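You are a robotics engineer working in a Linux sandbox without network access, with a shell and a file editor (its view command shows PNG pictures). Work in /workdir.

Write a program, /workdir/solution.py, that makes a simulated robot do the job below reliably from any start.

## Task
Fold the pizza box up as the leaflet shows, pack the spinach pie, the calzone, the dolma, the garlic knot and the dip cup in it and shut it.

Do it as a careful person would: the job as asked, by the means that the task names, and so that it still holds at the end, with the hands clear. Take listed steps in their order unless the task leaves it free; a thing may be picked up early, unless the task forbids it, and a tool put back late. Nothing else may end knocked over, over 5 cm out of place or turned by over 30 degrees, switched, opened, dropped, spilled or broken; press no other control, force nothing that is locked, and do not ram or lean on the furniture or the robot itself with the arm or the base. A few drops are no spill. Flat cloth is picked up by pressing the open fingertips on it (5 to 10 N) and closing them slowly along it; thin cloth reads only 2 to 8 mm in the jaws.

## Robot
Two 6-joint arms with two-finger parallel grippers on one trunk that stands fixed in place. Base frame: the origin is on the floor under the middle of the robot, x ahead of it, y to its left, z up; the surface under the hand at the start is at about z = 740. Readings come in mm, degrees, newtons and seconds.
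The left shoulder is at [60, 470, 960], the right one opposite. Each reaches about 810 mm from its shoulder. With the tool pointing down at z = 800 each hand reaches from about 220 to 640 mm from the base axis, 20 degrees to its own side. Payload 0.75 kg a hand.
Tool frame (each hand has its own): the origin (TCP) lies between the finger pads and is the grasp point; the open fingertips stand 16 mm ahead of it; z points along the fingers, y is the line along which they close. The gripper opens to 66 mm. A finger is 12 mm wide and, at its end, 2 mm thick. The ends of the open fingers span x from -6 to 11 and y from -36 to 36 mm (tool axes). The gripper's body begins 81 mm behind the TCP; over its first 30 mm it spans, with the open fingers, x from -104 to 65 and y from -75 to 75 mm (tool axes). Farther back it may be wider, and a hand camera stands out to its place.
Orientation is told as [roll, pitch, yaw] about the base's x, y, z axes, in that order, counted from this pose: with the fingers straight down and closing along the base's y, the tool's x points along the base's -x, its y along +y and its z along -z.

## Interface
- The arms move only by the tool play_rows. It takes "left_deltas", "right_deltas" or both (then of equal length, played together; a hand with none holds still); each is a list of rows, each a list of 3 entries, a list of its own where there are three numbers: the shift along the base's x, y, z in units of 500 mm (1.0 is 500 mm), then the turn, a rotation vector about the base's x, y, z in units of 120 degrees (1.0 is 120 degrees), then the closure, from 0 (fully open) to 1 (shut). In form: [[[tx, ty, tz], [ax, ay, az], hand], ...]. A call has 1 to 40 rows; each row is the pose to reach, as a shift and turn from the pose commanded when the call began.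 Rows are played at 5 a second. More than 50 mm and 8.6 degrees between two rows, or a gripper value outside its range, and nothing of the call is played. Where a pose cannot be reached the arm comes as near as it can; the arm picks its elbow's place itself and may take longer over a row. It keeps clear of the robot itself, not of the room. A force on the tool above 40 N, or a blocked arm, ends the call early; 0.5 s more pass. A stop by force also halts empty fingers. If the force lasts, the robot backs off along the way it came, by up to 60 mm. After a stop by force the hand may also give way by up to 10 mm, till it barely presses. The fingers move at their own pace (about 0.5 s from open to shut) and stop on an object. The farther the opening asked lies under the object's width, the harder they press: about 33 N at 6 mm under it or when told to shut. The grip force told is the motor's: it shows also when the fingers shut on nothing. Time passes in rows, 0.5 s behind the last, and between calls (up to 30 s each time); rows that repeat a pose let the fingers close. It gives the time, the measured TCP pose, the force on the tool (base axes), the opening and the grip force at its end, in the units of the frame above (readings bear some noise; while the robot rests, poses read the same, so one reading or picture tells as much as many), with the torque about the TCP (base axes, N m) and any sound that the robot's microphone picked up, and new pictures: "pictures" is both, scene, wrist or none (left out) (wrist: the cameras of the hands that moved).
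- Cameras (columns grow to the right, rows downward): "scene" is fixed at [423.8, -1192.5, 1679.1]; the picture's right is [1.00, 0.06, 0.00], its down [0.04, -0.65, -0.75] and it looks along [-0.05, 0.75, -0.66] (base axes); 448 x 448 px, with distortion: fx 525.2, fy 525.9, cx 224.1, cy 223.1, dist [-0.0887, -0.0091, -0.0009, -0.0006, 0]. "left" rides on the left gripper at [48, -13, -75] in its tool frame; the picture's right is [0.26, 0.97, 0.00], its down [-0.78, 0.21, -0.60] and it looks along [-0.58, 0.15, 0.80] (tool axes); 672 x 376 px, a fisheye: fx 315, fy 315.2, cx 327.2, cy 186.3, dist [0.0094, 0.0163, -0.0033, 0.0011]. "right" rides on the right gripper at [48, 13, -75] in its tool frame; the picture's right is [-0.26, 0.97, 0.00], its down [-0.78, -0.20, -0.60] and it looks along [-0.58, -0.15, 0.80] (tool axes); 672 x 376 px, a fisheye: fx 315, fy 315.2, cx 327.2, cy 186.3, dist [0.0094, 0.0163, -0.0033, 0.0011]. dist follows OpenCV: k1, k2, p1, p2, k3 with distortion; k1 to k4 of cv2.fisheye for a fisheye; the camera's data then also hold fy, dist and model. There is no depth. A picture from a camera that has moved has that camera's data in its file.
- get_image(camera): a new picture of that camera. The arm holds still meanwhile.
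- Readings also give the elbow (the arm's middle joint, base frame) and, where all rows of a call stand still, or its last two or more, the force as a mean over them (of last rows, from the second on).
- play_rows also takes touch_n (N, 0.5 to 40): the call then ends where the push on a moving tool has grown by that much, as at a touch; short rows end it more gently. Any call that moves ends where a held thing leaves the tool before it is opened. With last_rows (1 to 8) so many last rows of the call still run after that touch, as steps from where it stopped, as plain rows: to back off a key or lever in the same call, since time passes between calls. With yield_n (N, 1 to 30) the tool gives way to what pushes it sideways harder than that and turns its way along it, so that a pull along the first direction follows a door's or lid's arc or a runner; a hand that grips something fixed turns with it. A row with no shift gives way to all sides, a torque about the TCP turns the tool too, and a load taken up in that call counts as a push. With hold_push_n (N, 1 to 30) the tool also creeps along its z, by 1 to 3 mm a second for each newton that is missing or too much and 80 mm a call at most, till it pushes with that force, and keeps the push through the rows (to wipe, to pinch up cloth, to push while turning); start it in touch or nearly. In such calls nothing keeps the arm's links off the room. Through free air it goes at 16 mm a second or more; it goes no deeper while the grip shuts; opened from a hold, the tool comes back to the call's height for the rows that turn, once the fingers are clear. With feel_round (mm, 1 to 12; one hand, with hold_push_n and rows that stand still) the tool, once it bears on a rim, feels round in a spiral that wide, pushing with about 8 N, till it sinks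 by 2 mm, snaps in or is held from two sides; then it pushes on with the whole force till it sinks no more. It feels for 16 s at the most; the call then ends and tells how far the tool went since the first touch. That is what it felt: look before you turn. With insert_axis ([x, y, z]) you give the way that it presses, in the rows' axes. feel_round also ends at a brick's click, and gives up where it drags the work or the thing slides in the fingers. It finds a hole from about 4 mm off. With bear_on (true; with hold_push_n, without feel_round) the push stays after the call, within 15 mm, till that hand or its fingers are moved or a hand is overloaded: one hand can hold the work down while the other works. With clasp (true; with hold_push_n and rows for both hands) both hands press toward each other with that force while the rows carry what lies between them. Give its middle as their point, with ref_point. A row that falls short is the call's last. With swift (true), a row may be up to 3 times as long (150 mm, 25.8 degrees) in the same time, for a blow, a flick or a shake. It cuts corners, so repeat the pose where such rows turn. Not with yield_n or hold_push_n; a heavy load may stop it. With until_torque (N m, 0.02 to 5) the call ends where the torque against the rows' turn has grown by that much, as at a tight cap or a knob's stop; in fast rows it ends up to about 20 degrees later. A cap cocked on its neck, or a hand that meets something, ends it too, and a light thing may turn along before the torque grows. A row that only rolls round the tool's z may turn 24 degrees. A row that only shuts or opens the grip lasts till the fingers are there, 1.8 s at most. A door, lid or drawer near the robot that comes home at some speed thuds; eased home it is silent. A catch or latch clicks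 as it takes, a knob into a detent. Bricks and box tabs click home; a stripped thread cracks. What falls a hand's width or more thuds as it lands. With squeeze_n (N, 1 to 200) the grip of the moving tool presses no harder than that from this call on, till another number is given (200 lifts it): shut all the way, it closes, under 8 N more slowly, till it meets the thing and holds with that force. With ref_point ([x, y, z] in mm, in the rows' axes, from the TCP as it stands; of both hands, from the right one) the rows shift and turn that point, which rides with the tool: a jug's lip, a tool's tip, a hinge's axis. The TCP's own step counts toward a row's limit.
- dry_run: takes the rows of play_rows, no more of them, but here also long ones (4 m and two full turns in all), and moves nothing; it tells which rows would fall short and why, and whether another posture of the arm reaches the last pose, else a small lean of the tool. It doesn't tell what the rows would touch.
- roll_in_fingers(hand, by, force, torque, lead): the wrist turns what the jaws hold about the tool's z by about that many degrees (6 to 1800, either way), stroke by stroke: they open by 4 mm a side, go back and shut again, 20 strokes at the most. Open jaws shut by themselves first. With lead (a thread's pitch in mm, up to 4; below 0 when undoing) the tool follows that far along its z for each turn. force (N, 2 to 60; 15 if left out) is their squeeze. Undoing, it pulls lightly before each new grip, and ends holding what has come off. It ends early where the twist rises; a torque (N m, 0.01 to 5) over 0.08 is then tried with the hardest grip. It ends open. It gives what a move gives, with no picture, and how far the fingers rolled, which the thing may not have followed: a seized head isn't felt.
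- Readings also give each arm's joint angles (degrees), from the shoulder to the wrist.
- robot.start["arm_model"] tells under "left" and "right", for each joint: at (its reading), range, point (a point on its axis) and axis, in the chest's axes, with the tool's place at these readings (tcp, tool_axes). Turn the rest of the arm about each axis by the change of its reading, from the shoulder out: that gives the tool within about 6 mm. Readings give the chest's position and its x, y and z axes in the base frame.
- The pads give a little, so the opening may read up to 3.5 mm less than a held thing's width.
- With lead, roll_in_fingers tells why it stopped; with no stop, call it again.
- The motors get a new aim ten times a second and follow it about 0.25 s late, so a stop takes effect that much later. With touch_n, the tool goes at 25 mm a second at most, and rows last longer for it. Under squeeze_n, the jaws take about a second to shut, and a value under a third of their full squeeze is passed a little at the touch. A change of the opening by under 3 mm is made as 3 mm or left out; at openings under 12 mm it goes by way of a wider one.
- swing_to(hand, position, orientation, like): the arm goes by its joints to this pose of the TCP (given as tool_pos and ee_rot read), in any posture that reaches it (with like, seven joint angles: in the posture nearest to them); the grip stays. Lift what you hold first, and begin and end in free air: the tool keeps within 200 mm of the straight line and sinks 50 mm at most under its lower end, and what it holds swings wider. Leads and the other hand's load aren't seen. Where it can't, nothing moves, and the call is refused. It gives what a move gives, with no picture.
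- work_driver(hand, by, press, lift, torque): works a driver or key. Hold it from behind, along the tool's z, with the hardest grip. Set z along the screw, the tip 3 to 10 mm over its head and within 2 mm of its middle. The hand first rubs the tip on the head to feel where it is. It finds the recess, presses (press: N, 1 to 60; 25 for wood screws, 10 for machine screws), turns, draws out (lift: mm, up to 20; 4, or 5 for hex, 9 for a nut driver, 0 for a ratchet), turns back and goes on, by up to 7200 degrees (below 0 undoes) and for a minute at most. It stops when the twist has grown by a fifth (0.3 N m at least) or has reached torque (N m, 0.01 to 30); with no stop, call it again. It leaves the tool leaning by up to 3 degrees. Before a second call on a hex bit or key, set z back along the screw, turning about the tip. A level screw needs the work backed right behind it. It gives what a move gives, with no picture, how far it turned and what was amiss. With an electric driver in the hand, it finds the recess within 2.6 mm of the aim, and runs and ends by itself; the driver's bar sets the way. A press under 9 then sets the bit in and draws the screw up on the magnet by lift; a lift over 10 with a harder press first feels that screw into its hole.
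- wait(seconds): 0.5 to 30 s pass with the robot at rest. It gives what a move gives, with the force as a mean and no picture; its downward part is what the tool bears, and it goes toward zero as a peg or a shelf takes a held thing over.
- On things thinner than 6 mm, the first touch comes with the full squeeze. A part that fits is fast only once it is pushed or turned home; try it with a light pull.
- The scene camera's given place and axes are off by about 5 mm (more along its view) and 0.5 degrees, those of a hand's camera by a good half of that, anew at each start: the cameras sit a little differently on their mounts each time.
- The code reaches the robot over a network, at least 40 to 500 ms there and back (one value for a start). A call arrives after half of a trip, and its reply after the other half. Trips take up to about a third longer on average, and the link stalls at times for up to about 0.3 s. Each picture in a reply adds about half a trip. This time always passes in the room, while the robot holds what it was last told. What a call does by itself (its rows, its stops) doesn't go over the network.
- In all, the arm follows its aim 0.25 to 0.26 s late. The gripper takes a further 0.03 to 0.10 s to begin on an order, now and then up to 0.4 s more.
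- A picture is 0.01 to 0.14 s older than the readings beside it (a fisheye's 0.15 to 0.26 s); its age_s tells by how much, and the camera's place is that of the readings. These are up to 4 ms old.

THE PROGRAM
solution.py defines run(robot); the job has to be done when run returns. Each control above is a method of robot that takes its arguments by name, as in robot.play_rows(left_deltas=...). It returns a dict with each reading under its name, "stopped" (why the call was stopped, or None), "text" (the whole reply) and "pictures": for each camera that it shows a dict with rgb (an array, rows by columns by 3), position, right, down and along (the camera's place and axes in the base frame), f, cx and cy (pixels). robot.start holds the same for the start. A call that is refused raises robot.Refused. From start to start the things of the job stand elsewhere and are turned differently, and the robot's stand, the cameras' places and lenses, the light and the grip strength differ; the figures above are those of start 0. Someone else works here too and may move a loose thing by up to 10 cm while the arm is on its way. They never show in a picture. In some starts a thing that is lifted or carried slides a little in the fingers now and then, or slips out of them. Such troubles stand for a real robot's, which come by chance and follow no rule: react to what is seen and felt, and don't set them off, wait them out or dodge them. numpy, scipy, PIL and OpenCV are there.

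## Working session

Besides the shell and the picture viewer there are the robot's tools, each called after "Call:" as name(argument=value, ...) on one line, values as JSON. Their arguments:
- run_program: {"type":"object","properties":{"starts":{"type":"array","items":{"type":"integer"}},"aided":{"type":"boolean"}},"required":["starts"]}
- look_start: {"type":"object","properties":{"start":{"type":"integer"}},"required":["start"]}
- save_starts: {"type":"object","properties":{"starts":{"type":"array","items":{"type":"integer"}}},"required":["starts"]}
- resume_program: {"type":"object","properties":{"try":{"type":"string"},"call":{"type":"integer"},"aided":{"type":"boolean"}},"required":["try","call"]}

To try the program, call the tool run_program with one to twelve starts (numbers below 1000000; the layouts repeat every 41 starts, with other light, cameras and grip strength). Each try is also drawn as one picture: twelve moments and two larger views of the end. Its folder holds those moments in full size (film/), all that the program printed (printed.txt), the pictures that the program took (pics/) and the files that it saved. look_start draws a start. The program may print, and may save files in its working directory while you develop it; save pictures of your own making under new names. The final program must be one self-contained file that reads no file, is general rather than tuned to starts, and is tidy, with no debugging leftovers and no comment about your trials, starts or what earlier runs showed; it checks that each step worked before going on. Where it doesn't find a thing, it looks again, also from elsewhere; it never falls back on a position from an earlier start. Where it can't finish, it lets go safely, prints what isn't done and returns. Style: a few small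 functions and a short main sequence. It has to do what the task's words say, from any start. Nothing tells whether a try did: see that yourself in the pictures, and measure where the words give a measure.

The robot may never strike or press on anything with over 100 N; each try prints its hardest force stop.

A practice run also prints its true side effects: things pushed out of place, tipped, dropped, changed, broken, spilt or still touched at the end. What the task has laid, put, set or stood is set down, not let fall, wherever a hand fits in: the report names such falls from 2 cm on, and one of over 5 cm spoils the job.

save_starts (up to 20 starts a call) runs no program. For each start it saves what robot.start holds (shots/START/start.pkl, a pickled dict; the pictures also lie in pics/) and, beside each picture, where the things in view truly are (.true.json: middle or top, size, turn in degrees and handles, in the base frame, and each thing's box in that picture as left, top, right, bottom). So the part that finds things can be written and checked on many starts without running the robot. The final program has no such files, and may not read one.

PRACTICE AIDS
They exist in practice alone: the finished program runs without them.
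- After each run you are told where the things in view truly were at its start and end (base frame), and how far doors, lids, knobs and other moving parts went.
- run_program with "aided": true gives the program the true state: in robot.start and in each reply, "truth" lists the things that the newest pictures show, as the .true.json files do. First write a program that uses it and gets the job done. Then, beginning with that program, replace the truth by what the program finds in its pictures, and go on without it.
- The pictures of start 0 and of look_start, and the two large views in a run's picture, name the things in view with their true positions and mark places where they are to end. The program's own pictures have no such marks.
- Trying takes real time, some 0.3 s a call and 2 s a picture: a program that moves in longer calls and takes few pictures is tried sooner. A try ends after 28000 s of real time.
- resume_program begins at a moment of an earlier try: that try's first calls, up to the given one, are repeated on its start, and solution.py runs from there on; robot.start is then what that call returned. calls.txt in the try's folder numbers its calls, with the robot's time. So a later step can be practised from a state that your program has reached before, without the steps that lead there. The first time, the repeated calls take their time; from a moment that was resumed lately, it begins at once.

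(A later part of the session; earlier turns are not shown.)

```bash
cd /workdir; cat src/e_fit.py src/e_food.py src/f_move.py
```

```text
def match_outline(view, rims, faces, reach):
    """Look, within `reach` pixels of the box's expected outline, for steps from card to table.

    Returns which rim points have one, how far off it is (pixels), and the pixels that each moves per mm.
    """
    points, along, normal = rims[:3]
    uv, mask = view.project(points), view.cover(faces)
    out = unit(view.project(points + along) - uv) @ [[0, 1], [-1, 0]]
    half = abs(((view.project(points + 1.5 * normal) - uv) * out).sum(1))[:, None]
    out *= 1 - 2 * (sample(mask, uv + (half + 2) * out) > .5)[:, None]
    edge = uv + half * out
    free = sum(sample(mask, edge + k * out) for k in (2, 4, 6)) < .5
    index = np.flatnonzero(free & along.any(1) & (sample(mask, edge - 3 * out) > .5))
    if not len(index):
        return index, np.zeros(0), np.zeros((0, 3))
    steps = np.arange(-reach, reach + .1, .5)

    def profile(image, shift):
        return sample(image, edge[index, None] + (steps + shift)[:, None] * out[index, None])

    drop = profile(view.redness, -1) - profile(view.redness, 1)
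    score = drop * (profile(view.card, -3) > .5) * (profile(view.table, 3.5) > .5) / (1 + (steps / reach) ** 2)
    peak = (abs(steps - steps[score.argmax(1), None]) <= 1.5) * np.maximum(drop - .04, 0) ** 2
    found = score.max(1) > .05
    index, offset = index[found], (peak @ steps)[found] / peak.sum(1)[found]
    gain = [((view.project(points[index] + axis) - uv[index]) * out[index]).sum(1) for axis in (X, Y, Z)]
    return index, offset, np.transpose(gain)


def camera_motion(view):
    """The camera's shift and turn for one unit of each of its carrier's errors."""
    carrier = view.carrier
    p, axes = carrier.camera(view, carrier.error)
    moved = [carrier.camera(view, carrier.error + step) for step in .01 * np.eye(len(carrier.error))]
    return np.array([np.r_[q - p, rotvec(other @ axes.T)] for q, other in moved]).T / .01


def fingertip_offsets(view):
    """Where the open fingers' outer corners show in the plane of their tips, less where they belong."""
    offsets = []
    for s in (1, -1):
        plane = grid(np.arange(-8, 20, .1), s * np.arange(22, 48, .1), TIP[2])
        value = sample(view.picture['rgb'].max(2), view.pixels((plane - view.mount[0]) @ view.mount[1]))
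        _, labels, stats, _ = cv2.connectedComponentsWithStats(np.uint8(value <= np.percentile(value, [5, 60]).mean()))
        i, j = np.nonzero(labels == 1 + stats[1:, cv2.CC_STAT_AREA].argmax())
        corner = np.argsort(i - j)[-30:]
        offsets.append(plane[i[corner], j[corner], :2].mean(0) - [7.9, 33.6 * s])
    return np.array(offsets)


class Gauge:
    """Fits the box, and with it the errors of arms and cameras, to the box's outline in pictures."""

    SLIP = np.array([.8] * 3 + [.12] * 3)

    def __init__(self, carriers):
        self.carriers = carriers
        ends = np.cumsum([len(c.SPREAD) for c in carriers])
        self.slot = {c: slice(end - len(c.SPREAD), end) for c, end in zip(carriers, ends)}
        self.known = np.diag(np.concatenate([c.SPREAD for c in carriers]) ** -2.)
        self.errors = np.zeros(ends[-1])

    def adopt(self, errors):
        for carrier, slot in self.slot.items():
            carrier.error = errors[slot]

    def sight_fingers(self, views):
        """Learn how a hand's camera sits, from where the fingertips show in its pictures."""
        J, offsets = np.zeros((4, len(self.errors))), np.median([fingertip_offsets(v) for v in views], axis=0)
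        for s, rows in ((1, J[:2]), (-1, J[2:])):
            ray = np.array([7.9, 33.6 * s, TIP[2]]) - views[0].mount[0]
            onto_plane = (np.eye(3) - np.outer(ray, Z) / ray[2])[:2]
            rows[:, self.slot[views[0].carrier]][:, 15:] = -onto_plane @ np.c_[np.eye(3), np.radians(np.cross(np.eye(3), ray).T)]
        self.known = self.known + J.T @ J / .15 ** 2
        self.errors = self.errors + np.linalg.solve(self.known, J.T @ (offsets.ravel() - J @ self.errors) / .15 ** 2)
        self.adopt(self.errors)

    def fit(self, box, views, doubt, reaches):
        """Fit `box` in place. `doubt` is how far each crease may be from its present angle.

        Returns the outline's support (matched points), and the errors with what is then known of them.
        """
        n, m = len(self.errors), 3 + len(CREASES)
        start = np.r_[self.errors, box.pose, list(box.angle.values()), np.zeros(6 * len(views))]
        prior = np.diag(np.r_[np.ones(n), 100, 100, 30, [doubt[c] for c in CREASES], np.tile(self.SLIP, len(views))] ** -2.)
        prior[:n, :n] = self.known
        x, motions = start.copy(), [camera_motion(view) for view in views]
        for reach in reaches:
            A, b, support = prior.copy(), prior @ (start - x), []
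            rims, faces = box.rims(), box.faces()
            for i, view in enumerate(views):
                view.slip = x[n + m + 6 * i:][:6]
                view.place()
                index, offset, gain = match_outline(view, rims, faces, reach)
                points, J = rims[0][index], np.zeros((len(index), len(x)))
                camera = -np.c_[gain, np.radians(np.cross(points - view.eye, gain))].reshape(-1, 6)
                J[:, self.slot[view.carrier]] = camera @ motions[i]
                J[:, n:n + 3] = np.c_[gain[:, :2], np.radians(np.cross(points - box.frame()[0], gain)[:, 2])]
                J[:, n + 3:n + m] = np.einsum('pck,pk->pc', rims[3][index], gain)
                J[:, n + m + 6 * i:][:, :6] = camera
                weight = 1 / (1 + reach ** 2 / 16) / (1 + (4 * offset / reach) ** 2)
                A += J.T @ (J * weight[:, None])
                b += J.T @ (offset * weight)
                support.append((abs(offset) < 1.2).sum())
            x = x + np.linalg.solve(A, b)
            self.adopt(x[:n])
            box.pose, box.angle = x[n:n + 3], dict(zip(CREASES, x[n + 3:n + m]))
        self.adopt(self.errors)
        return np.array(support), (x[:n], np.linalg.inv(np.linalg.inv(A)[:n, :n]))

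    def learn(self, errors, known):
        self.errors, self.known = errors, known
        self.adopt(errors)


def grid(xs, ys, z=0.):
    return np.stack(np.broadcast_arrays(np.asarray(xs, float)[:, None], ys, z), -1)


MAP_STEP = 4
MAP = grid(np.arange(0, 900, MAP_STEP), np.arange(-720, 720, MAP_STEP))


def search(box, views, yaws):
    """The pose at which the box's plan best covers the card that the pictures show on the table."""
    seen = sum(sample(view.votes(), view.project(MAP)) for view in views) * np.float32(MAP[..., 0] > 150)
    size, best = 110, (-np.inf, None)
    seen = cv2.copyMakeBorder(np.tanh(seen / 2), *[size] * 4, cv2.BORDER_CONSTANT, value=0)
    for yaw in yaws:
        plan = np.zeros((2 * size + 1,) * 2, np.uint8)
        for face in box.faces((NONE, turn(yaw * Z))):
            cv2.fillPoly(plan, [np.int32(np.round(face[:, 1::-1] / MAP_STEP)) + size], 1)
        plan = np.float32(2. * plan - cv2.dilate(plan, cv2.getStructuringElement(cv2.MORPH_ELLIPSE, (17, 17))))
        _, score, _, (j, i) = cv2.minMaxLoc(cv2.matchTemplate(seen, plan, cv2.TM_CCORR))
        if score > best[0]:
            best = score, np.array([*MAP[i, j, :2], yaw])
    return best[1]


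def scan_crease(box, name, views):
    """Set a crease to the angle at which the box covers the most card and the least table."""
    votes, expected, scores = [view.votes() for view in views], box.angle[name], {}
    for angle in range(-60 if 'ear' in name.split() else 0, 141, 5):
        box.angle[name] = angle
        faces = box.faces()
        covered = sum((view.cover(faces) * vote).sum() for view, vote in zip(views, votes))
        scores[angle] = covered - 2 * abs(angle - expected)
    box.angle[name] = max(scores, key=scores.get)


def misfit(box, views):
    """The share of the box's place in the pictures at which the table shows instead."""
    faces = box.faces()
    masks = [cv2.erode(view.cover(faces), np.ones((5, 5))) > 0 for view in views]
    table, card = (sum(getattr(view, kind)[mask].sum() for view, mask in zip(views, masks)) for kind in ('table', 'card'))
    return table / (table + card + 100)


# ---------------------------------------------------------------- the foods

def ring(a, b, z, y=0):
    return [(a * c, y + b * s, z) for c, s in zip(*cos_sin(np.arange(0, 360, 20)))]


def both_halves(z, *half):
    return [(s * x, y, z) for x, y in half for s in (1, -1)]


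# shape: points whose hull shows in that colour, with the jaws closing along y; level: the height at which it
# is gripped, `depth` behind the fingertips; turns: the yaws at which it looks and grips differently.
Kind = namedtuple('Kind', 'colour shape width level depth turns')
PIE = (32, -20), (29, -23), (3, 22)
KINDS = {
    'spinach pie': Kind('dough', both_halves(0, *PIE) + both_halves(17, *PIE) + both_halves(22, (24, -18), (2, 15)),
                        46, 11, 7, range(0, 360, 5)),
    'calzone': Kind('dough', both_halves(3, (39, -21), (37, -5), (28, 10), (15, 18), (0, 20)) + ring(33, 17, 13, -3)
                    + ring(18, 9, 22, -3), 41, 11, 7, range(0, 360, 5)),
    'dolma': Kind('leaf', both_halves(10, (27, -12), (29, 0), (27, 12)) + both_halves(1, (26, -6), (26, 6))
                  + both_halves(20, (26, -6), (26, 6)), 24, 11, 7, range(0, 180, 5)),
    'garlic knot': Kind('dough', ring(17, 17, 1) + ring(21, 21, 9) + ring(14, 14, 21), 41, 11, 7, [0]),
    'dip cup': Kind('blue', ring(27, 27, 24), 54, 22, 14, [0])}
LIKE, FAINT = .73, .5    # the scores from which a food counts as seen: anywhere, and where it is expected or hard to see


def evidence(view, colour, box, known):
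    """Per pixel: 1 where a food of that colour shows, -1 where table, card or another food does, else 0.

    The `known` foods of the same colour are left out.
    """
    own = view.food[colour]
    if colour == 'dough':
        own = own | view.card & (cv2.dilate(view.cover(box.faces()), np.ones((7, 7))) == 0)
    votes = np.where(own, 1., -np.float32(view.table | view.card | np.any(list(view.food.values()), axis=0)))
    for name, (x, y, yaw) in known.items():
        if KINDS[name].colour == colour:
            hull = cv2.convexHull(np.int32(view.project(np.array(KINDS[name].shape) @ turn(yaw * Z).T + [x, y, 3])))
            cv2.fillConvexPoly(votes, hull, 0)
    return votes


def clearness(view, spot):
    """How much a view tells about a spot: the nearer and the steeper, the more."""
    ray = view.eye - spot
    return (200 * ray[..., 2] / (ray ** 2).sum(-1)) ** 2


def examine(name, views, box, known, spot, radius, step=1.):
    """The pose (x, y, yaw) near a spot at which a food best explains the pictures, and how well (1: fully)."""
    kind, size = KINDS[name], int(56 / step)
    span = step * np.arange(-size - int(radius / step), size + int(radius / step) + 1)
    patch = grid(spot[0] + span, spot[1] + span, kind.level)
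    middle = patch[len(span) // 2, len(span) // 2]
    seen = [(sample(evidence(view, kind.colour, box, known), view.project(patch)), view) for view in views]
    seen = [(image, view.eye - middle, clearness(view, middle) * abs(image).mean()) for image, view in seen]
    seen = sorted(seen, key=lambda s: -s[2])[:3]
    floor, best = .05 * sum(s[2] for s in seen) + 1e-9, (-1, None)
    for yaw in kind.turns:
        shape, sums = np.array(kind.shape) @ turn(yaw * Z).T, 0
        for image, ray, weight in seen:
            flat = shape - (shape[:, 2:] - kind.level) * ray / ray[2]
            inside = np.zeros((2 * size + 1,) * 2, np.uint8)
            cv2.fillConvexPoly(inside, cv2.convexHull(np.int32(8 * (flat[:, 1::-1] / step + size))), 1, shift=3)
            around = (cv2.distanceTransform(1 - inside, cv2.DIST_L2, 3) < 8 / step) - inside
            sums = sums + weight * np.array([cv2.matchTemplate(part, np.float32(mask / mask.sum()), cv2.TM_CCORR)
                                             for mask in (inside, around) for part in (image, abs(image))])
        score = (sums[0] / (sums[1] + floor) - sums[2] / (sums[3] + floor)) / 2
        if score.max() > best[0]:
            i, j = np.mean(np.nonzero(score > score.max() - .01), axis=1)
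            best = score.max(), np.array([*(patch[size, size, :2] + step * np.array([i, j])), yaw])
    return best[1], best[0]


def find_foods(views, box, known):
    """For each food but the known ones, its likeliest pose anywhere on the table, and how well that fits."""
    names, found = [name for name in KINDS if name not in known], {}
    for colour in {KINDS[name].colour for name in names}:
        wanted = [name for name in names if KINDS[name].colour == colour]
        plane = MAP + KINDS[wanted[0]].level * Z
        seen = [sample(evidence(view, colour, box, known), view.project(plane)) * clearness(view, plane) for view in views]
        share = sum(seen) / (np.abs(seen).sum(0) + .01)
        peaks = (cv2.blur(share, (5, 5)) - cv2.blur(share, (25, 25))) * (MAP[..., 0] > 170) * (cv2.blur(share, (3, 3)) > .2)
        spots = []
        while peaks.max() > .4 and len(spots) < len(wanted) + 4:
            spots.append(MAP[np.unravel_index(peaks.argmax(), peaks.shape)])
            peaks[np.linalg.norm(MAP - spots[-1], axis=-1) < 46] = 0
        fits = [[examine(name, views, box, known, spot, 24, 2.) for spot in spots] for name in wanted]
        scores = np.array([[score for _, score in row] for row in fits]).reshape(len(wanted), len(spots))
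        for i, j in zip(*linear_sum_assignment(scores, maximize=True)):
            found[wanted[i]] = fits[i][j]
    return found


def footprint(name, pose):
    """A food's outline seen from above."""
    plan = cv2.convexHull(np.float32(KINDS[name].shape)[:, :2].copy())[:, 0]
    return np.c_[plan, np.zeros(len(plan))] @ turn(pose[2] * Z).T + [*pose[:2], 0]


def is_gone(name, pose, views):
    """Whether some picture shows the bare table where a food should be."""
    outline = footprint(name, pose)
    core = .3 * outline.mean(0) + .7 * outline + KINDS[name].level * Z
    return any(view.table[view.cover([core]) > 0].sum() > max(20, .85 * view.cover([core]).sum()) for view in views)


def in_box(box, name, pose, slack=0):
    """Whether a food lies on the part of the floor that is to hold the foods, or within `slack` mm of it."""
    origin, axes = box.frame()
    return (abs((footprint(name, pose) - origin) @ axes + 2 * Y)[:, :2] <= 77 + slack).all()


# ---------------------------------------------------------------- motion

# A waypoint: the fingertips' place, the tool's axes, the opening (None: as it is) and the force to push with.
Way = namedtuple('Way', 'tip R opening force', defaults=(None, NONE))


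def by_finger(point, R, side, opening, force=NONE):
    """The waypoint that puts the inner tip of one finger, the one toward `side`, on a point."""
    corner = [np.clip(-100 * R[2, 0], -6, 6), np.sign(R[:, 1] @ side) * opening / 2, 0]
    return Way(point - R @ corner, R, opening, force)


def between(start, end, count):
    """`count` even steps from one pose to another."""
    twist = rotvec(end[1] @ start[1].T)
    return [(start[0] + (end[0] - start[0]) * k, turn(twist * k) @ start[1]) for k in np.arange(1, count + 1) / count]


def steps_needed(start, end, mm, degrees):
    return int(max(np.linalg.norm(end[0] - start[0]) / mm, np.linalg.norm(rotvec(end[1] @ start[1].T)) / degrees) + .9999)


class Hands:
    """Moves the arms by waypoints given in one frame."""

    def __init__(self, robot, arms, frame=(NONE, np.eye(3))):
        self.robot, self.arms, (self.origin, self.axes) = robot, arms, frame
        self.clicks = 0

    def outward(self, tip, R):
        return self.origin + self.axes @ tip, self.axes @ R

    def inward(self, tip, R):
        return self.axes.T @ (tip - self.origin), self.axes.T @ R

    def goal(self, arm):
        return Way(*self.inward(*arm.goal), None, self.axes.T @ arm.force)

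    def miss(self, arm):
        """How far the fingertips are from where they were sent."""
        return self.axes.T @ (arm.tip()[0] - arm.goal[0])

    def note(self, reply):
        for arm in self.arms:
            arm.read(reply)
        self.clicks += (reply.get('heard') or '').count('click')
        return reply

    def wait(self, seconds):
        self.note(self.robot.wait(seconds=seconds))

    def anchor(self, arm):
        """Rows count from the last command: make that known by giving it as an absolute pose, in free air."""
        p, R = arm.flip @ arm.sent[0] + TABLE, Rotation.from_matrix(arm.flip @ arm.sent[1] @ arm.flip @ DOWN)
        with suppress(self.robot.Refused):    # then it is tried again at the next halt
            self.note(self.robot.swing_to(hand=arm.name, position=p.tolist(), like=list(arm.posture),
                                          orientation=R.as_euler('xyz', degrees=True).tolist()))
            arm.adrift = False

    def play(self, rows, carrying=False, **options):
        """Play rows of (TCP, axes, opening) for each arm, in as many calls as it takes."""
        while True:
            fine = {arm: [] for arm in rows}
            for row in zip(*rows.values()):
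                last = [done[-1] if done else arm.sent for arm, done in fine.items()]
                count = max(1, *(steps_needed(a, b, 48, 8.4) for a, b in zip(last, row)))
                for done, a, b in zip(fine.values(), last, row):
                    done += [(*pose, b[2]) for pose in between(a, b, count)]
            total = len(next(iter(fine.values())))
            played, call = min(total, 40), dict(options, **({'pictures': 'none'} if total > 40 else {}))
            for arm, done in fine.items():
                call[arm.name + '_deltas'] = [
                    [(arm.flip @ (p - arm.sent[0]) / 500).tolist(),
                     (rotvec(arm.flip @ R @ arm.sent[1].T @ arm.flip) / 120).tolist(), float(1 - opening / OPEN)]
                    for p, R, opening in done[:played]]
                arm.sent = done[played - 1][:2]
            reply = self.note(self.robot.play_rows(**call))
            for arm in rows:
                arm.adrift |= f'{arm.name} hand out of reach' in reply['text']
            if 'left the tool' in (reply['stopped'] or '') and not carrying:
                played = min(int(re.search(r'row (\d+)', reply['stopped'])[1]), total - 1)
                for arm in self.arms:    # any stop resets the commands of both hands
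                    fine.setdefault(arm, [(*arm.sent, arm.opening)] * total)
                    arm.sent, arm.adrift = arm.told, True
            elif reply['stopped']:
                for arm in self.arms:
                    arm.halt()
                raise Trouble(reply['stopped'])
            if played == total:
                return reply
            rows = {arm: done[played:] for arm, done in fine.items()}

    def move_both(self, plans, step=25, twist=6, hold=0, **options):
        """Take each arm through its waypoints, in rows of at most `step` mm and `twist` degrees."""
        rows = {arm: [] for arm in plans}
        for ways in zip(*plans.values()):
            ends = [(*self.outward(way.tip, way.R), self.axes @ way.force) for way in ways]
            count = max(max(steps_needed(arm.goal, end, step, twist), int(np.linalg.norm(end[2] - arm.force) / 3 + .999), 1)
                        for arm, end in zip(plans, ends))
            for arm, way, end in zip(plans, ways, ends):
                if way.opening is not None:
                    arm.opening = np.clip(way.opening, 0, OPEN)
                forces = np.linspace(arm.force, end[2], count + 1)[1:]
                rows[arm] += [(*arm.aim(*pose, f), arm.opening) for pose, f in zip(between(arm.goal, end, count), forces)]
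                arm.goal, arm.force = end[:2], end[2]
        return self.play({arm: done + done[-1:] * hold for arm, done in rows.items()}, **options)

    def move(self, arm, *ways, **options):
        return self.move_both({arm: ways}, **options)

    def move_against(self, arm, holder, *ways, **options):
        """Move one arm while the other, which holds the box down, takes up a share of its push."""
        grip = self.goal(holder)
        holds = [grip._replace(force=grip.force * Z - .55 * way.force * (X + Y)) for way in ways]
        return self.move_both({arm: ways, holder: holds}, **options)

    def leaned(self, arm, tip, R):
        """R, leaned toward the arm's shoulder as far as the reach asks."""
        p, Q = self.outward(tip, R)
        axis = unit(np.cross(Z, arm.shoulder - p))
        for angle in range(50):
            if arm.solve(p, turn(angle * axis) @ Q)[1] > 2:
                return self.axes.T @ turn(angle * axis) @ Q
        return R

    def travel(self, arm, way, height=85, **options):
        """Ease off, rise to `height`, swing over by the joints and come down at a waypoint."""
        here, ways = self.goal(arm), []
        if arm.force.any():
            ways += [Way(here.tip + rise * Z, here.R) for rise in (0, 2, 6, 12)]
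        start, end = (np.r_[tip[:2], max(tip[2], height)] for tip in (here.tip, way.tip))
        poses = [(start, self.leaned(arm, start, here.R)), (end, self.leaned(arm, end, way.R))]
        if here.tip[2] < height - 12:
            ways.append(Way(*poses[0]))
        if arm.adrift:
            self.move(arm, *ways, Way(*poses[0]))
            self.anchor(arm)
            ways = []
        first, last = (arm.joints(p - R @ TIP, R)[0] for p, R in (self.outward(*pose) for pose in poses))
        count = int(max(abs(last - first).max() / 6, np.linalg.norm(end - start) / 35)) + 1
        for k in np.arange(1, count + 1) / count:
            p, R = arm.chain(first + (last - first) * k)[:2]
            tip, R = self.inward(p + R @ TIP, R)
            tip[2] = start[2] + (end[2] - start[2]) * k
            ways.append(Way(tip, self.leaned(arm, tip, R), way.opening))
        reply = self.move(arm, *ways, way, step=35, twist=7.5, **options)
        if (arm.adrift or np.linalg.norm(self.miss(arm)) > 14) and 'out of reach' not in reply['text']:
            self.anchor(arm)
        return reply
```

```bash
cd /workdir; cat src/g_job.py src/h_room.py src/i_food.py
```

```text
# ---------------------------------------------------------------- looking

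# Poses from which the front hand looks, as (x, y, z, yaw, lean toward x, lean toward y); the rear one mirrors them.
ASIDE = (330, 420, 240, 0, 25, 0)
SURVEY = ((340, 170, 240, 0, 25, 0), (420, 200, 220, -150, -15, 0), (400, 330, 220, -90, 0, -15),
          (380, 300, 220, 70, 0, 15), ASIDE)
SURVEY_AGAIN = ((300, 300, 240, 30, 15, 0), (440, 420, 220, -120, -10, -10), (430, 460, 220, 20, 10, 10), ASIDE)
# These are counted from the middle of the blank.
MIDDLE = -80 * Y
LOOKOUT = (0, 250, 170, -90, 0, -10)
CLOSE = ((-60, 200, 90, 0, -10, 25), (20, 140, 110, 30, -30, 10), (0, 110, 100, 90, 0, 25), (0, 50, 120, -90, 0, 35),
         (40, 170, 110, -160, 10, 10), (90, 200, 100, -90, 10, 15), (-80, 210, 100, -60, -20, 10), LOOKOUT)
ASKEW = ((-70, 170, 170, -50, 0, 10), (60, 200, 170, -130, 0, 0), LOOKOUT)
WIDE, NARROW = (45, 35, 25, 16, 10, 6, 4, 3, 3), (20, 14, 9, 6, 4, 3, 3)    # how far edges are sought, round by round


class Job:
    """The robot, and what it knows of the box, the foods and the table."""

    def __init__(self, robot, reply, mirror):
        self.robot = robot
        self.arms = self.front, self.rear = Arm(1, mirror, reply), Arm(-1, mirror, reply)
        self.scene, self.mirror = Tripod(mirror), mirror
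        self.gauge = Gauge([*self.arms, self.scene])
        self.box, self.foods, self.ground = Box(), {}, None
        self.bent = {}    # how far each crease has been bent at the most
        self.felt = set()    # creases that the fingers know to be folded
        self.measured, self.clicks = False, 0
        self.fallen = set()    # foods that have slipped from the fingers and were not set down since
        self.barred = []    # grips that an arm has fallen short of, as (food, arm, the tool's axes)

    @property
    def table(self):
        return Hands(self.robot, self.arms)

    @property
    def hands(self):
        return Hands(self.robot, self.arms, self.box.frame())

    def stand(self, hands, arm, pose, about=NONE, **options):
        x, y, z, yaw, lean_x, lean_y = pose
        tip = about + [x, arm.side * y, z]
        R = hands.leaned(arm, tip, hand(arm.side * yaw, lean_x, arm.side * lean_y))
        return hands.travel(arm, Way(tip, R, OPEN), height=self.box.height() + 36, **options)

    def pictures(self, poses, about_box=False):
        """Views of both hands from these poses, and the scene camera's."""
        hands, about = (self.hands, MIDDLE) if about_box else (self.table, NONE)
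        order = sorted(self.arms, key=lambda arm: arm.force[2] < -1)
        if len(poses) > 1:
            for arm in order:
                self.stand(hands, arm, poses[-1], about)
        views = [View(self.stand(hands, arm, pose, about, hold=2, pictures='wrist')['pictures'][arm.name], arm)
                 for arm in order for pose in poses]
        return views + [self.scene_view()]

    def scene_view(self):
        return View(self.robot.get_image(camera='scene')['pictures']['scene'], self.scene)

    def confirm_box(self):
        if misfit(self.box, [self.scene_view()]) > .04:
            raise Trouble('the box has been moved')

    def move_box(self, box):
        """Take over a new state of the box; the foods in it have gone along."""
        (before, Q), (origin, R) = self.box.frame(), box.frame()
        for name in [name for name, pose in self.foods.items() if in_box(self.box, name, pose, 15)]:
            x, y, yaw = self.foods[name]
            self.foods[name] = np.r_[(origin + R @ Q.T @ ([x, y, 0] - before))[:2], yaw + box.pose[2] - self.box.pose[2]]
        self.box = box

    def fit_box(self, views, changed=(), yaws=(), learn=False):
        """Fit the box to the views, after a search over these yaws if any; tells whether it fits well."""
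        box = deepcopy(self.box)
        if len(yaws):
            box.pose = search(box, views, yaws)
        for name in [name for name in changed if name not in self.felt]:
            scan_crease(box, name, views)
        doubt = {name: 8 if name in changed else 2 if abs(angle) > 3 else .2 for name, angle in box.angle.items()}
        if 'inner wall' in self.felt:
            doubt.update({'wall top': .2, 'inner wall': .2})
        support, knowledge = self.gauge.fit(box, views, doubt, WIDE if len(yaws) else NARROW)
        if support.sum() < 35 * len(views) or misfit(box, views) > .02:
            return False
        self.move_box(box)
        if learn:
            self.gauge.learn(*knowledge)
        return True

    def locate(self, changed=(), poses=(LOOKOUT,), learn=False):
        """Find where the box lies now and how the named creases stand."""
        for poses, about_box in ((poses, True), (ASKEW, True), (SURVEY, False)):
            views = self.pictures(poses, about_box)
            around = self.box.pose[2] + np.arange(-40, 41, 4)
            if (self.fit_box(views, changed, learn=learn) or self.fit_box(views, changed, around, learn)
                    or self.fit_box(views, [name for name in CREASES if name not in self.felt], around)):
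                break
        else:
            raise Trouble('the box is not to be seen')
        if gone := [name for name, pose in self.foods.items() if is_gone(name, pose, views)]:
            self.seek_foods(gone)

    def seek_foods(self, names, views=()):
        """Find the named foods, in these views or else in new ones."""
        missing, views = set(names), list(views)
        known = {name: pose for name, pose in self.foods.items() if name not in names and in_box(self.box, name, pose, 15)}
        for poses in ([()] if views else []) + [SURVEY, SURVEY_AGAIN]:
            views = (self.pictures(poses) if poses else []) + views
            for name, (pose, score) in find_foods(views, self.box, known).items():
                hard_to_see = name in self.fallen or poses is SURVEY_AGAIN or in_box(self.box, name, pose, 20)
                if score > (FAINT if name in missing and hard_to_see else LIKE):
                    self.foods[name] = pose
                    missing.discard(name)
            if not missing:
                return
        raise Trouble('not to be seen: ' + ', '.join(missing))

    def chart_ground(self, views):
        """Note where the table top is free to be seen, or lies under the blank or a food."""
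        ground = np.uint8(sum(sample(view.table, view.project(MAP)) for view in views) > .9)
        for outline in self.box.faces() + [footprint(*food) for food in self.foods.items()]:
            cv2.fillPoly(ground, [np.int32((outline - MAP[0, 0])[:, 1::-1] / MAP_STEP + .5)], 1)
        ground = cv2.morphologyEx(ground, cv2.MORPH_OPEN, np.ones((3, 3)))
        self.ground = cv2.morphologyEx(ground, cv2.MORPH_CLOSE, np.ones((11, 11))) > 0


def survey(robot, reply, mirror=1):
    """Look over the table: find the blank and the foods, and take the measure of arms and cameras."""
    job, views = Job(robot, reply, mirror), []
    for poses in (SURVEY, SURVEY_AGAIN):
        views += job.pictures(poses)
        if poses is SURVEY:
            for arm in job.arms:
                job.gauge.sight_fingers([view for view in views if view.carrier is arm])
        if job.fit_box(views, yaws=range(-180, 180, 5), learn=True):
            break
    else:
        raise Trouble('the blank is not to be seen')
    if abs(job.box.pose[2]) > 90 and mirror > 0:
        return survey(robot, robot.wait(seconds=.5), -1)
    job.seek_foods(KINDS, views)
    job.chart_ground(views)
    return job


# ---------------------------------------------------------------- room for the hand

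PLATFORM_X, PLATFORM_Z = 184, 114    # the robot's own stand reaches this far over the table
PEDESTAL = 122    # the radius kept free round each arm's foot
BANDS = (6, 27, 53, PLATFORM_Z, 170)    # heights from which on the room is charted


def hand_points(way):
    """Points on the fingers and on the underside of the gripper's body."""
    fingers = [(2.5 + x * (6 + back / 10), s * (way.opening / 2 + y * min(2 + .47 * back, 22)), 16 - back)
               for back in range(0, 97, 6) for x in (-1, 0, 1) for y in (0, .33, .67, 1) for s in (1, -1)]
    body = [grid(np.linspace(*xs, 9), np.linspace(-y, y, 9), z).reshape(-1, 3)
            for xs, y, z in (((-28, 28), 75, -81.), ((-104, 70), 30, -81.), ((40, 70), 30, -65.))]
    return way.tip + (np.vstack([fingers, *body]) - TIP) @ way.R.T


class Room:
    """How far points are, sideways, from the box's walls, the foods, the stand and what stands behind the box."""

    STEP = 2

    def __init__(self, job, without=None):
        behind = cv2.resize(np.uint8(~job.ground & (MAP[..., 0] > 500)), None, fx=2, fy=2, interpolation=cv2.INTER_NEAREST)
        foods = [footprint(name, pose) + 25 * Z for name, pose in job.foods.items() if name != without]
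        self.maps = []
        for level in BANDS:
            taken = np.roll(behind, int(.3 * level / self.STEP), axis=0)
            taken[:PLATFORM_X // self.STEP] = level < PLATFORM_Z
            for i, j in self.cells(np.array([arm.shoulder for arm in job.arms])).tolist():
                cv2.circle(taken, (j, i), PEDESTAL // self.STEP, 1, -1)
            for outline in job.box.faces() + foods:
                if outline[:, 2].max() > level:
                    cv2.fillPoly(taken, [self.cells(outline)[:, ::-1].copy()], 1)
            self.maps.append(self.STEP * cv2.distanceTransform(1 - taken, cv2.DIST_L2, 5) - 1)
        self.maps = np.array(self.maps)

    def cells(self, points):
        return np.int32(np.clip((points - MAP[0, 0])[:, :2] / self.STEP + .5, 0, np.array(MAP.shape[:2]) * 2 - 1))

    def around(self, points):
        return self.maps[(np.searchsorted(BANDS[1:], points[:, 2]), *self.cells(points).T)].min()


# ---------------------------------------------------------------- moving the foods

SQUEEZE = 4    # soft food keeps a dent from about 7 N on
CARRY = 60    # how high a food is lifted: just over the walls
# Where each food goes in the box (x, y, yaw), in the order of packing. The row with the calzone lies to the robot's left.
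SLOTS = {'dolma': (50, -38, 90), 'dip cup': (-47, -32, 0), 'garlic knot': (9, -38, 0),
         'spinach pie': (42, 37, 0), 'calzone': (-35, 38, 0)}
Target = namedtuple('Target', 'cost pose z')
Transfer = namedtuple('Transfer', 'cost arm pick put target')


def packed(job, name):
    return name not in job.fallen and in_box(job.box, name, job.foods[name], 4)


def box_targets(job, name):
    """Places in the box, the nearer to the food's own slot the better."""
    x, y, yaw = SLOTS[name]
    slot, (origin, axes) = np.array([x, y * job.mirror - 1, 0]), job.box.frame()
    spots = [*(slot + grid(range(-6, 7, 3), range(-6, 7, 3)).reshape(-1, 3)), *grid(range(-64, 65, 8), range(-64, 65, 8)).reshape(-1, 3)]
    targets = [Target(np.linalg.norm(spot - slot) + 20 * (twist % 180 > 0), np.r_[(origin + axes @ spot)[:2], job.box.pose[2] + yaw + twist], 4)
               for spot in spots for twist in (0, 90, 180, 270)]
    return [target for target in targets if in_box(job.box, name, target.pose)]


def table_targets(job, name, busy):
    """Places on the table outside the busy area, the nearer to the food and to easy reach the better."""
    spare = cv2.distanceTransform(np.uint8(job.ground & ~busy), cv2.DIST_L2, 5) * MAP_STEP
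    size = np.linalg.norm(footprint(name, NONE), axis=1).max()
    spots = MAP[::4, ::4][(spare > size + 12)[::4, ::4]]
    return [Target(np.linalg.norm(spot[:2] - job.foods[name][:2]) / 20 + abs(spot[0] - 400) / 12 + abs(spot[1]) / 20,
                   np.r_[spot[:2], yaw], 1) for spot in spots if 260 < spot[0] < 600 for yaw in (0, 90, 180, 270)]


def plan_transfer(job, name, targets, margin):
    """The best arm, grip and target for a food: upright, within reach, and with `margin` mm round food and fingers."""
    kind, pose, room = KINDS[name], job.foods[name], Room(job, name)
    floor, best = 3 * in_box(job.box, name, pose, 20), Transfer(np.inf, *[None] * 4)
    outline = np.vstack([np.linspace(a, b, 6) for a, b in zip(footprint(name, NONE), np.roll(footprint(name, NONE), 1, 0))] + [NONE])

    def tight(points, wanted):
        clear = room.around(points)
        return np.inf if clear < 1 else 3 * max(wanted - clear, 0)

    def grip(place, z, R, gap):
        return Way(np.array([*place[:2], z + kind.level]) + kind.depth * R[:, 2], R, min(kind.width + gap, OPEN))

    def reaches(arm, way):
        return all(arm.solve(way.tip + rise * Z, way.R)[1] > 2 for rise in (0, CARRY + 4))

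    targets = [t._replace(cost=t.cost + tight(outline @ turn(t.pose[2] * Z).T + [*t.pose[:2], 10], margin)) for t in targets]
    targets = sorted((t for t in targets if t.cost < np.inf), key=lambda t: t.cost)
    round_food = len(kind.turns) == 1
    twists = range(0, 360, 30) if round_food else (0, 180)
    leans = sorted(product((0, 10, -10, 20, -20, 30, -30), (0, 6, -6, 12, -12)), key=lambda l: abs(l[0]) + 4 * abs(l[1]))
    for (lean, tilt), twist, arm in product(leans, twists, job.arms):
        cost, R = abs(lean) / 2 + 2 * abs(tilt), hand(0, lean, tilt)
        pick = grip(pose, floor, turn((pose[2] + twist) * Z) @ R, 18)
        if not targets or cost + targets[0].cost >= best.cost or not reaches(arm, pick):
            continue
        if any(bar[:2] == (name, arm) and np.linalg.norm(rotvec(bar[2] @ pick.R.T)) < 15 for bar in job.barred):
            continue
        if room.around(hand_points(pick)) < 3:
            pick = pick._replace(opening=kind.width + 9)
            cost += 10
        cost += tight(hand_points(pick), 8) + abs(arm.solve(*pick[:2])[0][5]) / 100
        for target in targets[:400]:
            if cost + target.cost >= best.cost:
                break
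            put = grip(target.pose, target.z, turn((target.pose[2] + twist * (not round_food)) * Z) @ R, 8)
            total = cost + target.cost + tight(hand_points(put), margin)
            if total < best.cost and reaches(arm, put):
                best = Transfer(total, arm, pick, put, target)
    return best if best.arm else None


def look_closely(job, name, arm, way):
    """Look at a food from a waypoint just above it; tells how far it is from where it was thought to be."""
    way = way._replace(R=job.table.leaned(arm, way.tip, way.R))
    view = View(job.table.travel(arm, way, height=CARRY + 10, hold=2, pictures='wrist')['pictures'][arm.name], arm)
    before, others = job.foods[name], {other: pose for other, pose in job.foods.items() if other != name}
    pose, score = examine(name, [view], job.box, others, before, 20)
    if score < FAINT:
        job.seek_foods([name])
        return np.inf
    job.foods[name] = pose
    return np.linalg.norm(pose[:2] - before[:2])


def drawn_back(way):
    return Way(way.tip - 75 * way.R[:, 2], way.R, OPEN)


def approach(job, name, targets, margin):
    """Bring a hand down over a food, planning anew while that is not where it was seen last. None if no grip will do."""
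    looked = None
    for _ in range(10):
        plan = plan_transfer(job, name, targets, margin)
        if plan is None:
            return None
        if plan.arm is looked:
            if look_closely(job, name, plan.arm, plan.pick._replace(tip=plan.pick.tip + 32 * Z)) < 7:
                return plan
            looked = None
        else:
            job.stand(job.table, next(arm for arm in job.arms if arm is not plan.arm), ASIDE)
            looked = plan.arm if look_closely(job, name, plan.arm, drawn_back(plan.pick)) < 12 else None
    raise Trouble(f'the {name} is not where it was seen')


def carry(job, name, plan):
    """Take a food, set it down at its target and let go; tells whether it stayed in the fingers all the way."""
    hands, arm, pick, put = job.table, plan.arm, plan.pick, plan.put

    def holding():
        return abs(arm.width - KINDS[name].width) < 10

    def release(way):
        hands.move(arm, way._replace(opening=max(way.opening, arm.width + 8)), hold=3, squeeze_n=200)
        hands.move(arm, Way(way.tip + CARRY * Z, way.R), step=15)

    hands.move(arm, pick, step=8, hold=2)
    if arm.adrift:
        job.barred.append((name, arm, pick.R))
        return False
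    hands.move(arm, pick._replace(opening=0), hold=8, squeeze_n=SQUEEZE)
    if not holding():
        release(pick)
        return False
    try:
        hands.move(arm, Way(pick.tip + 10 * Z, pick.R), Way(pick.tip + CARRY * Z, pick.R), step=10, carrying=True)
        hands.travel(arm, Way(put.tip + CARRY * Z, put.R), height=CARRY, hold=1, carrying=True)
        for rise, step in ((25, 10), (0, 5)):
            job.confirm_box()
            hands.move(arm, Way(put.tip + rise * Z, put.R), step=step, hold=2, carrying=True)
    except Trouble:
        if holding():
            hands.travel(arm, Way(pick.tip + 15 * Z, pick.R), height=CARRY + 10)
            hands.move(arm, Way(pick.tip, pick.R), step=5, hold=2)
            release(pick)
            raise
    if not holding():
        hands.move(arm, hands.goal(arm)._replace(opening=put.opening), squeeze_n=200)
        job.fallen.add(name)
        return False
    release(put)
    job.foods[name] = plan.target.pose
    job.fallen.discard(name)
    return True


def move_food(job, name, targets, margin):
    """Bring a food to the best of the targets, and see where it has ended up. False if none can be reached."""
    plan = approach(job, name, targets, margin)
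    if plan and carry(job, name, plan):
        look_closely(job, name, plan.arm, drawn_back(plan.put))
    elif plan:
        job.seek_foods([name])
    return plan is not None


def set_aside(job, name):
    return move_food(job, name, table_targets(job, name, busy_area(job)), 20)


def pack(job, name):
    """Put a food in the box, by way of the table if no grip serves both ends."""
    bring(job, CENTRAL, ROUGHLY)
    if not move_food(job, name, box_targets(job, name), 5) and not set_aside(job, name):
        job.fallen.discard(name)    # no hand fits in: it stays as it lies


def busy_area(job):
    """The part of the table that the box crosses on its way to the work places, and that the hands need there."""
    busy, box = np.zeros(MAP.shape[:2], np.uint8), deepcopy(job.box)
    areas = [np.array([(170, -325, 0), (560, -325, 0), (560, 390, 0), (170, 390, 0)])]
    for box.pose in np.linspace(job.box.pose, [*OUTER, 0], 12):
        areas += box.faces()
    for area in areas:
        cv2.fillPoly(busy, [np.int32((area - MAP[0, 0])[:, 1::-1] / MAP_STEP + .5)], 1)
    return cv2.dilate(busy, np.ones((5, 5))) > 0


def in_the_way(job):
    busy = busy_area(job)
    return [name for name, pose in job.foods.items() if not packed(job, name)
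            and sample(busy, (footprint(name, pose) - MAP[0, 0])[:, 1::-1] / MAP_STEP).any()]


def clear_table(job):
    """Set the foods that lie in the way aside."""
    for _ in range(10):
        names = sorted(in_the_way(job), key=lambda name: -abs(job.foods[name][1]))
        if not any(set_aside(job, name) for name in names):
            return
```

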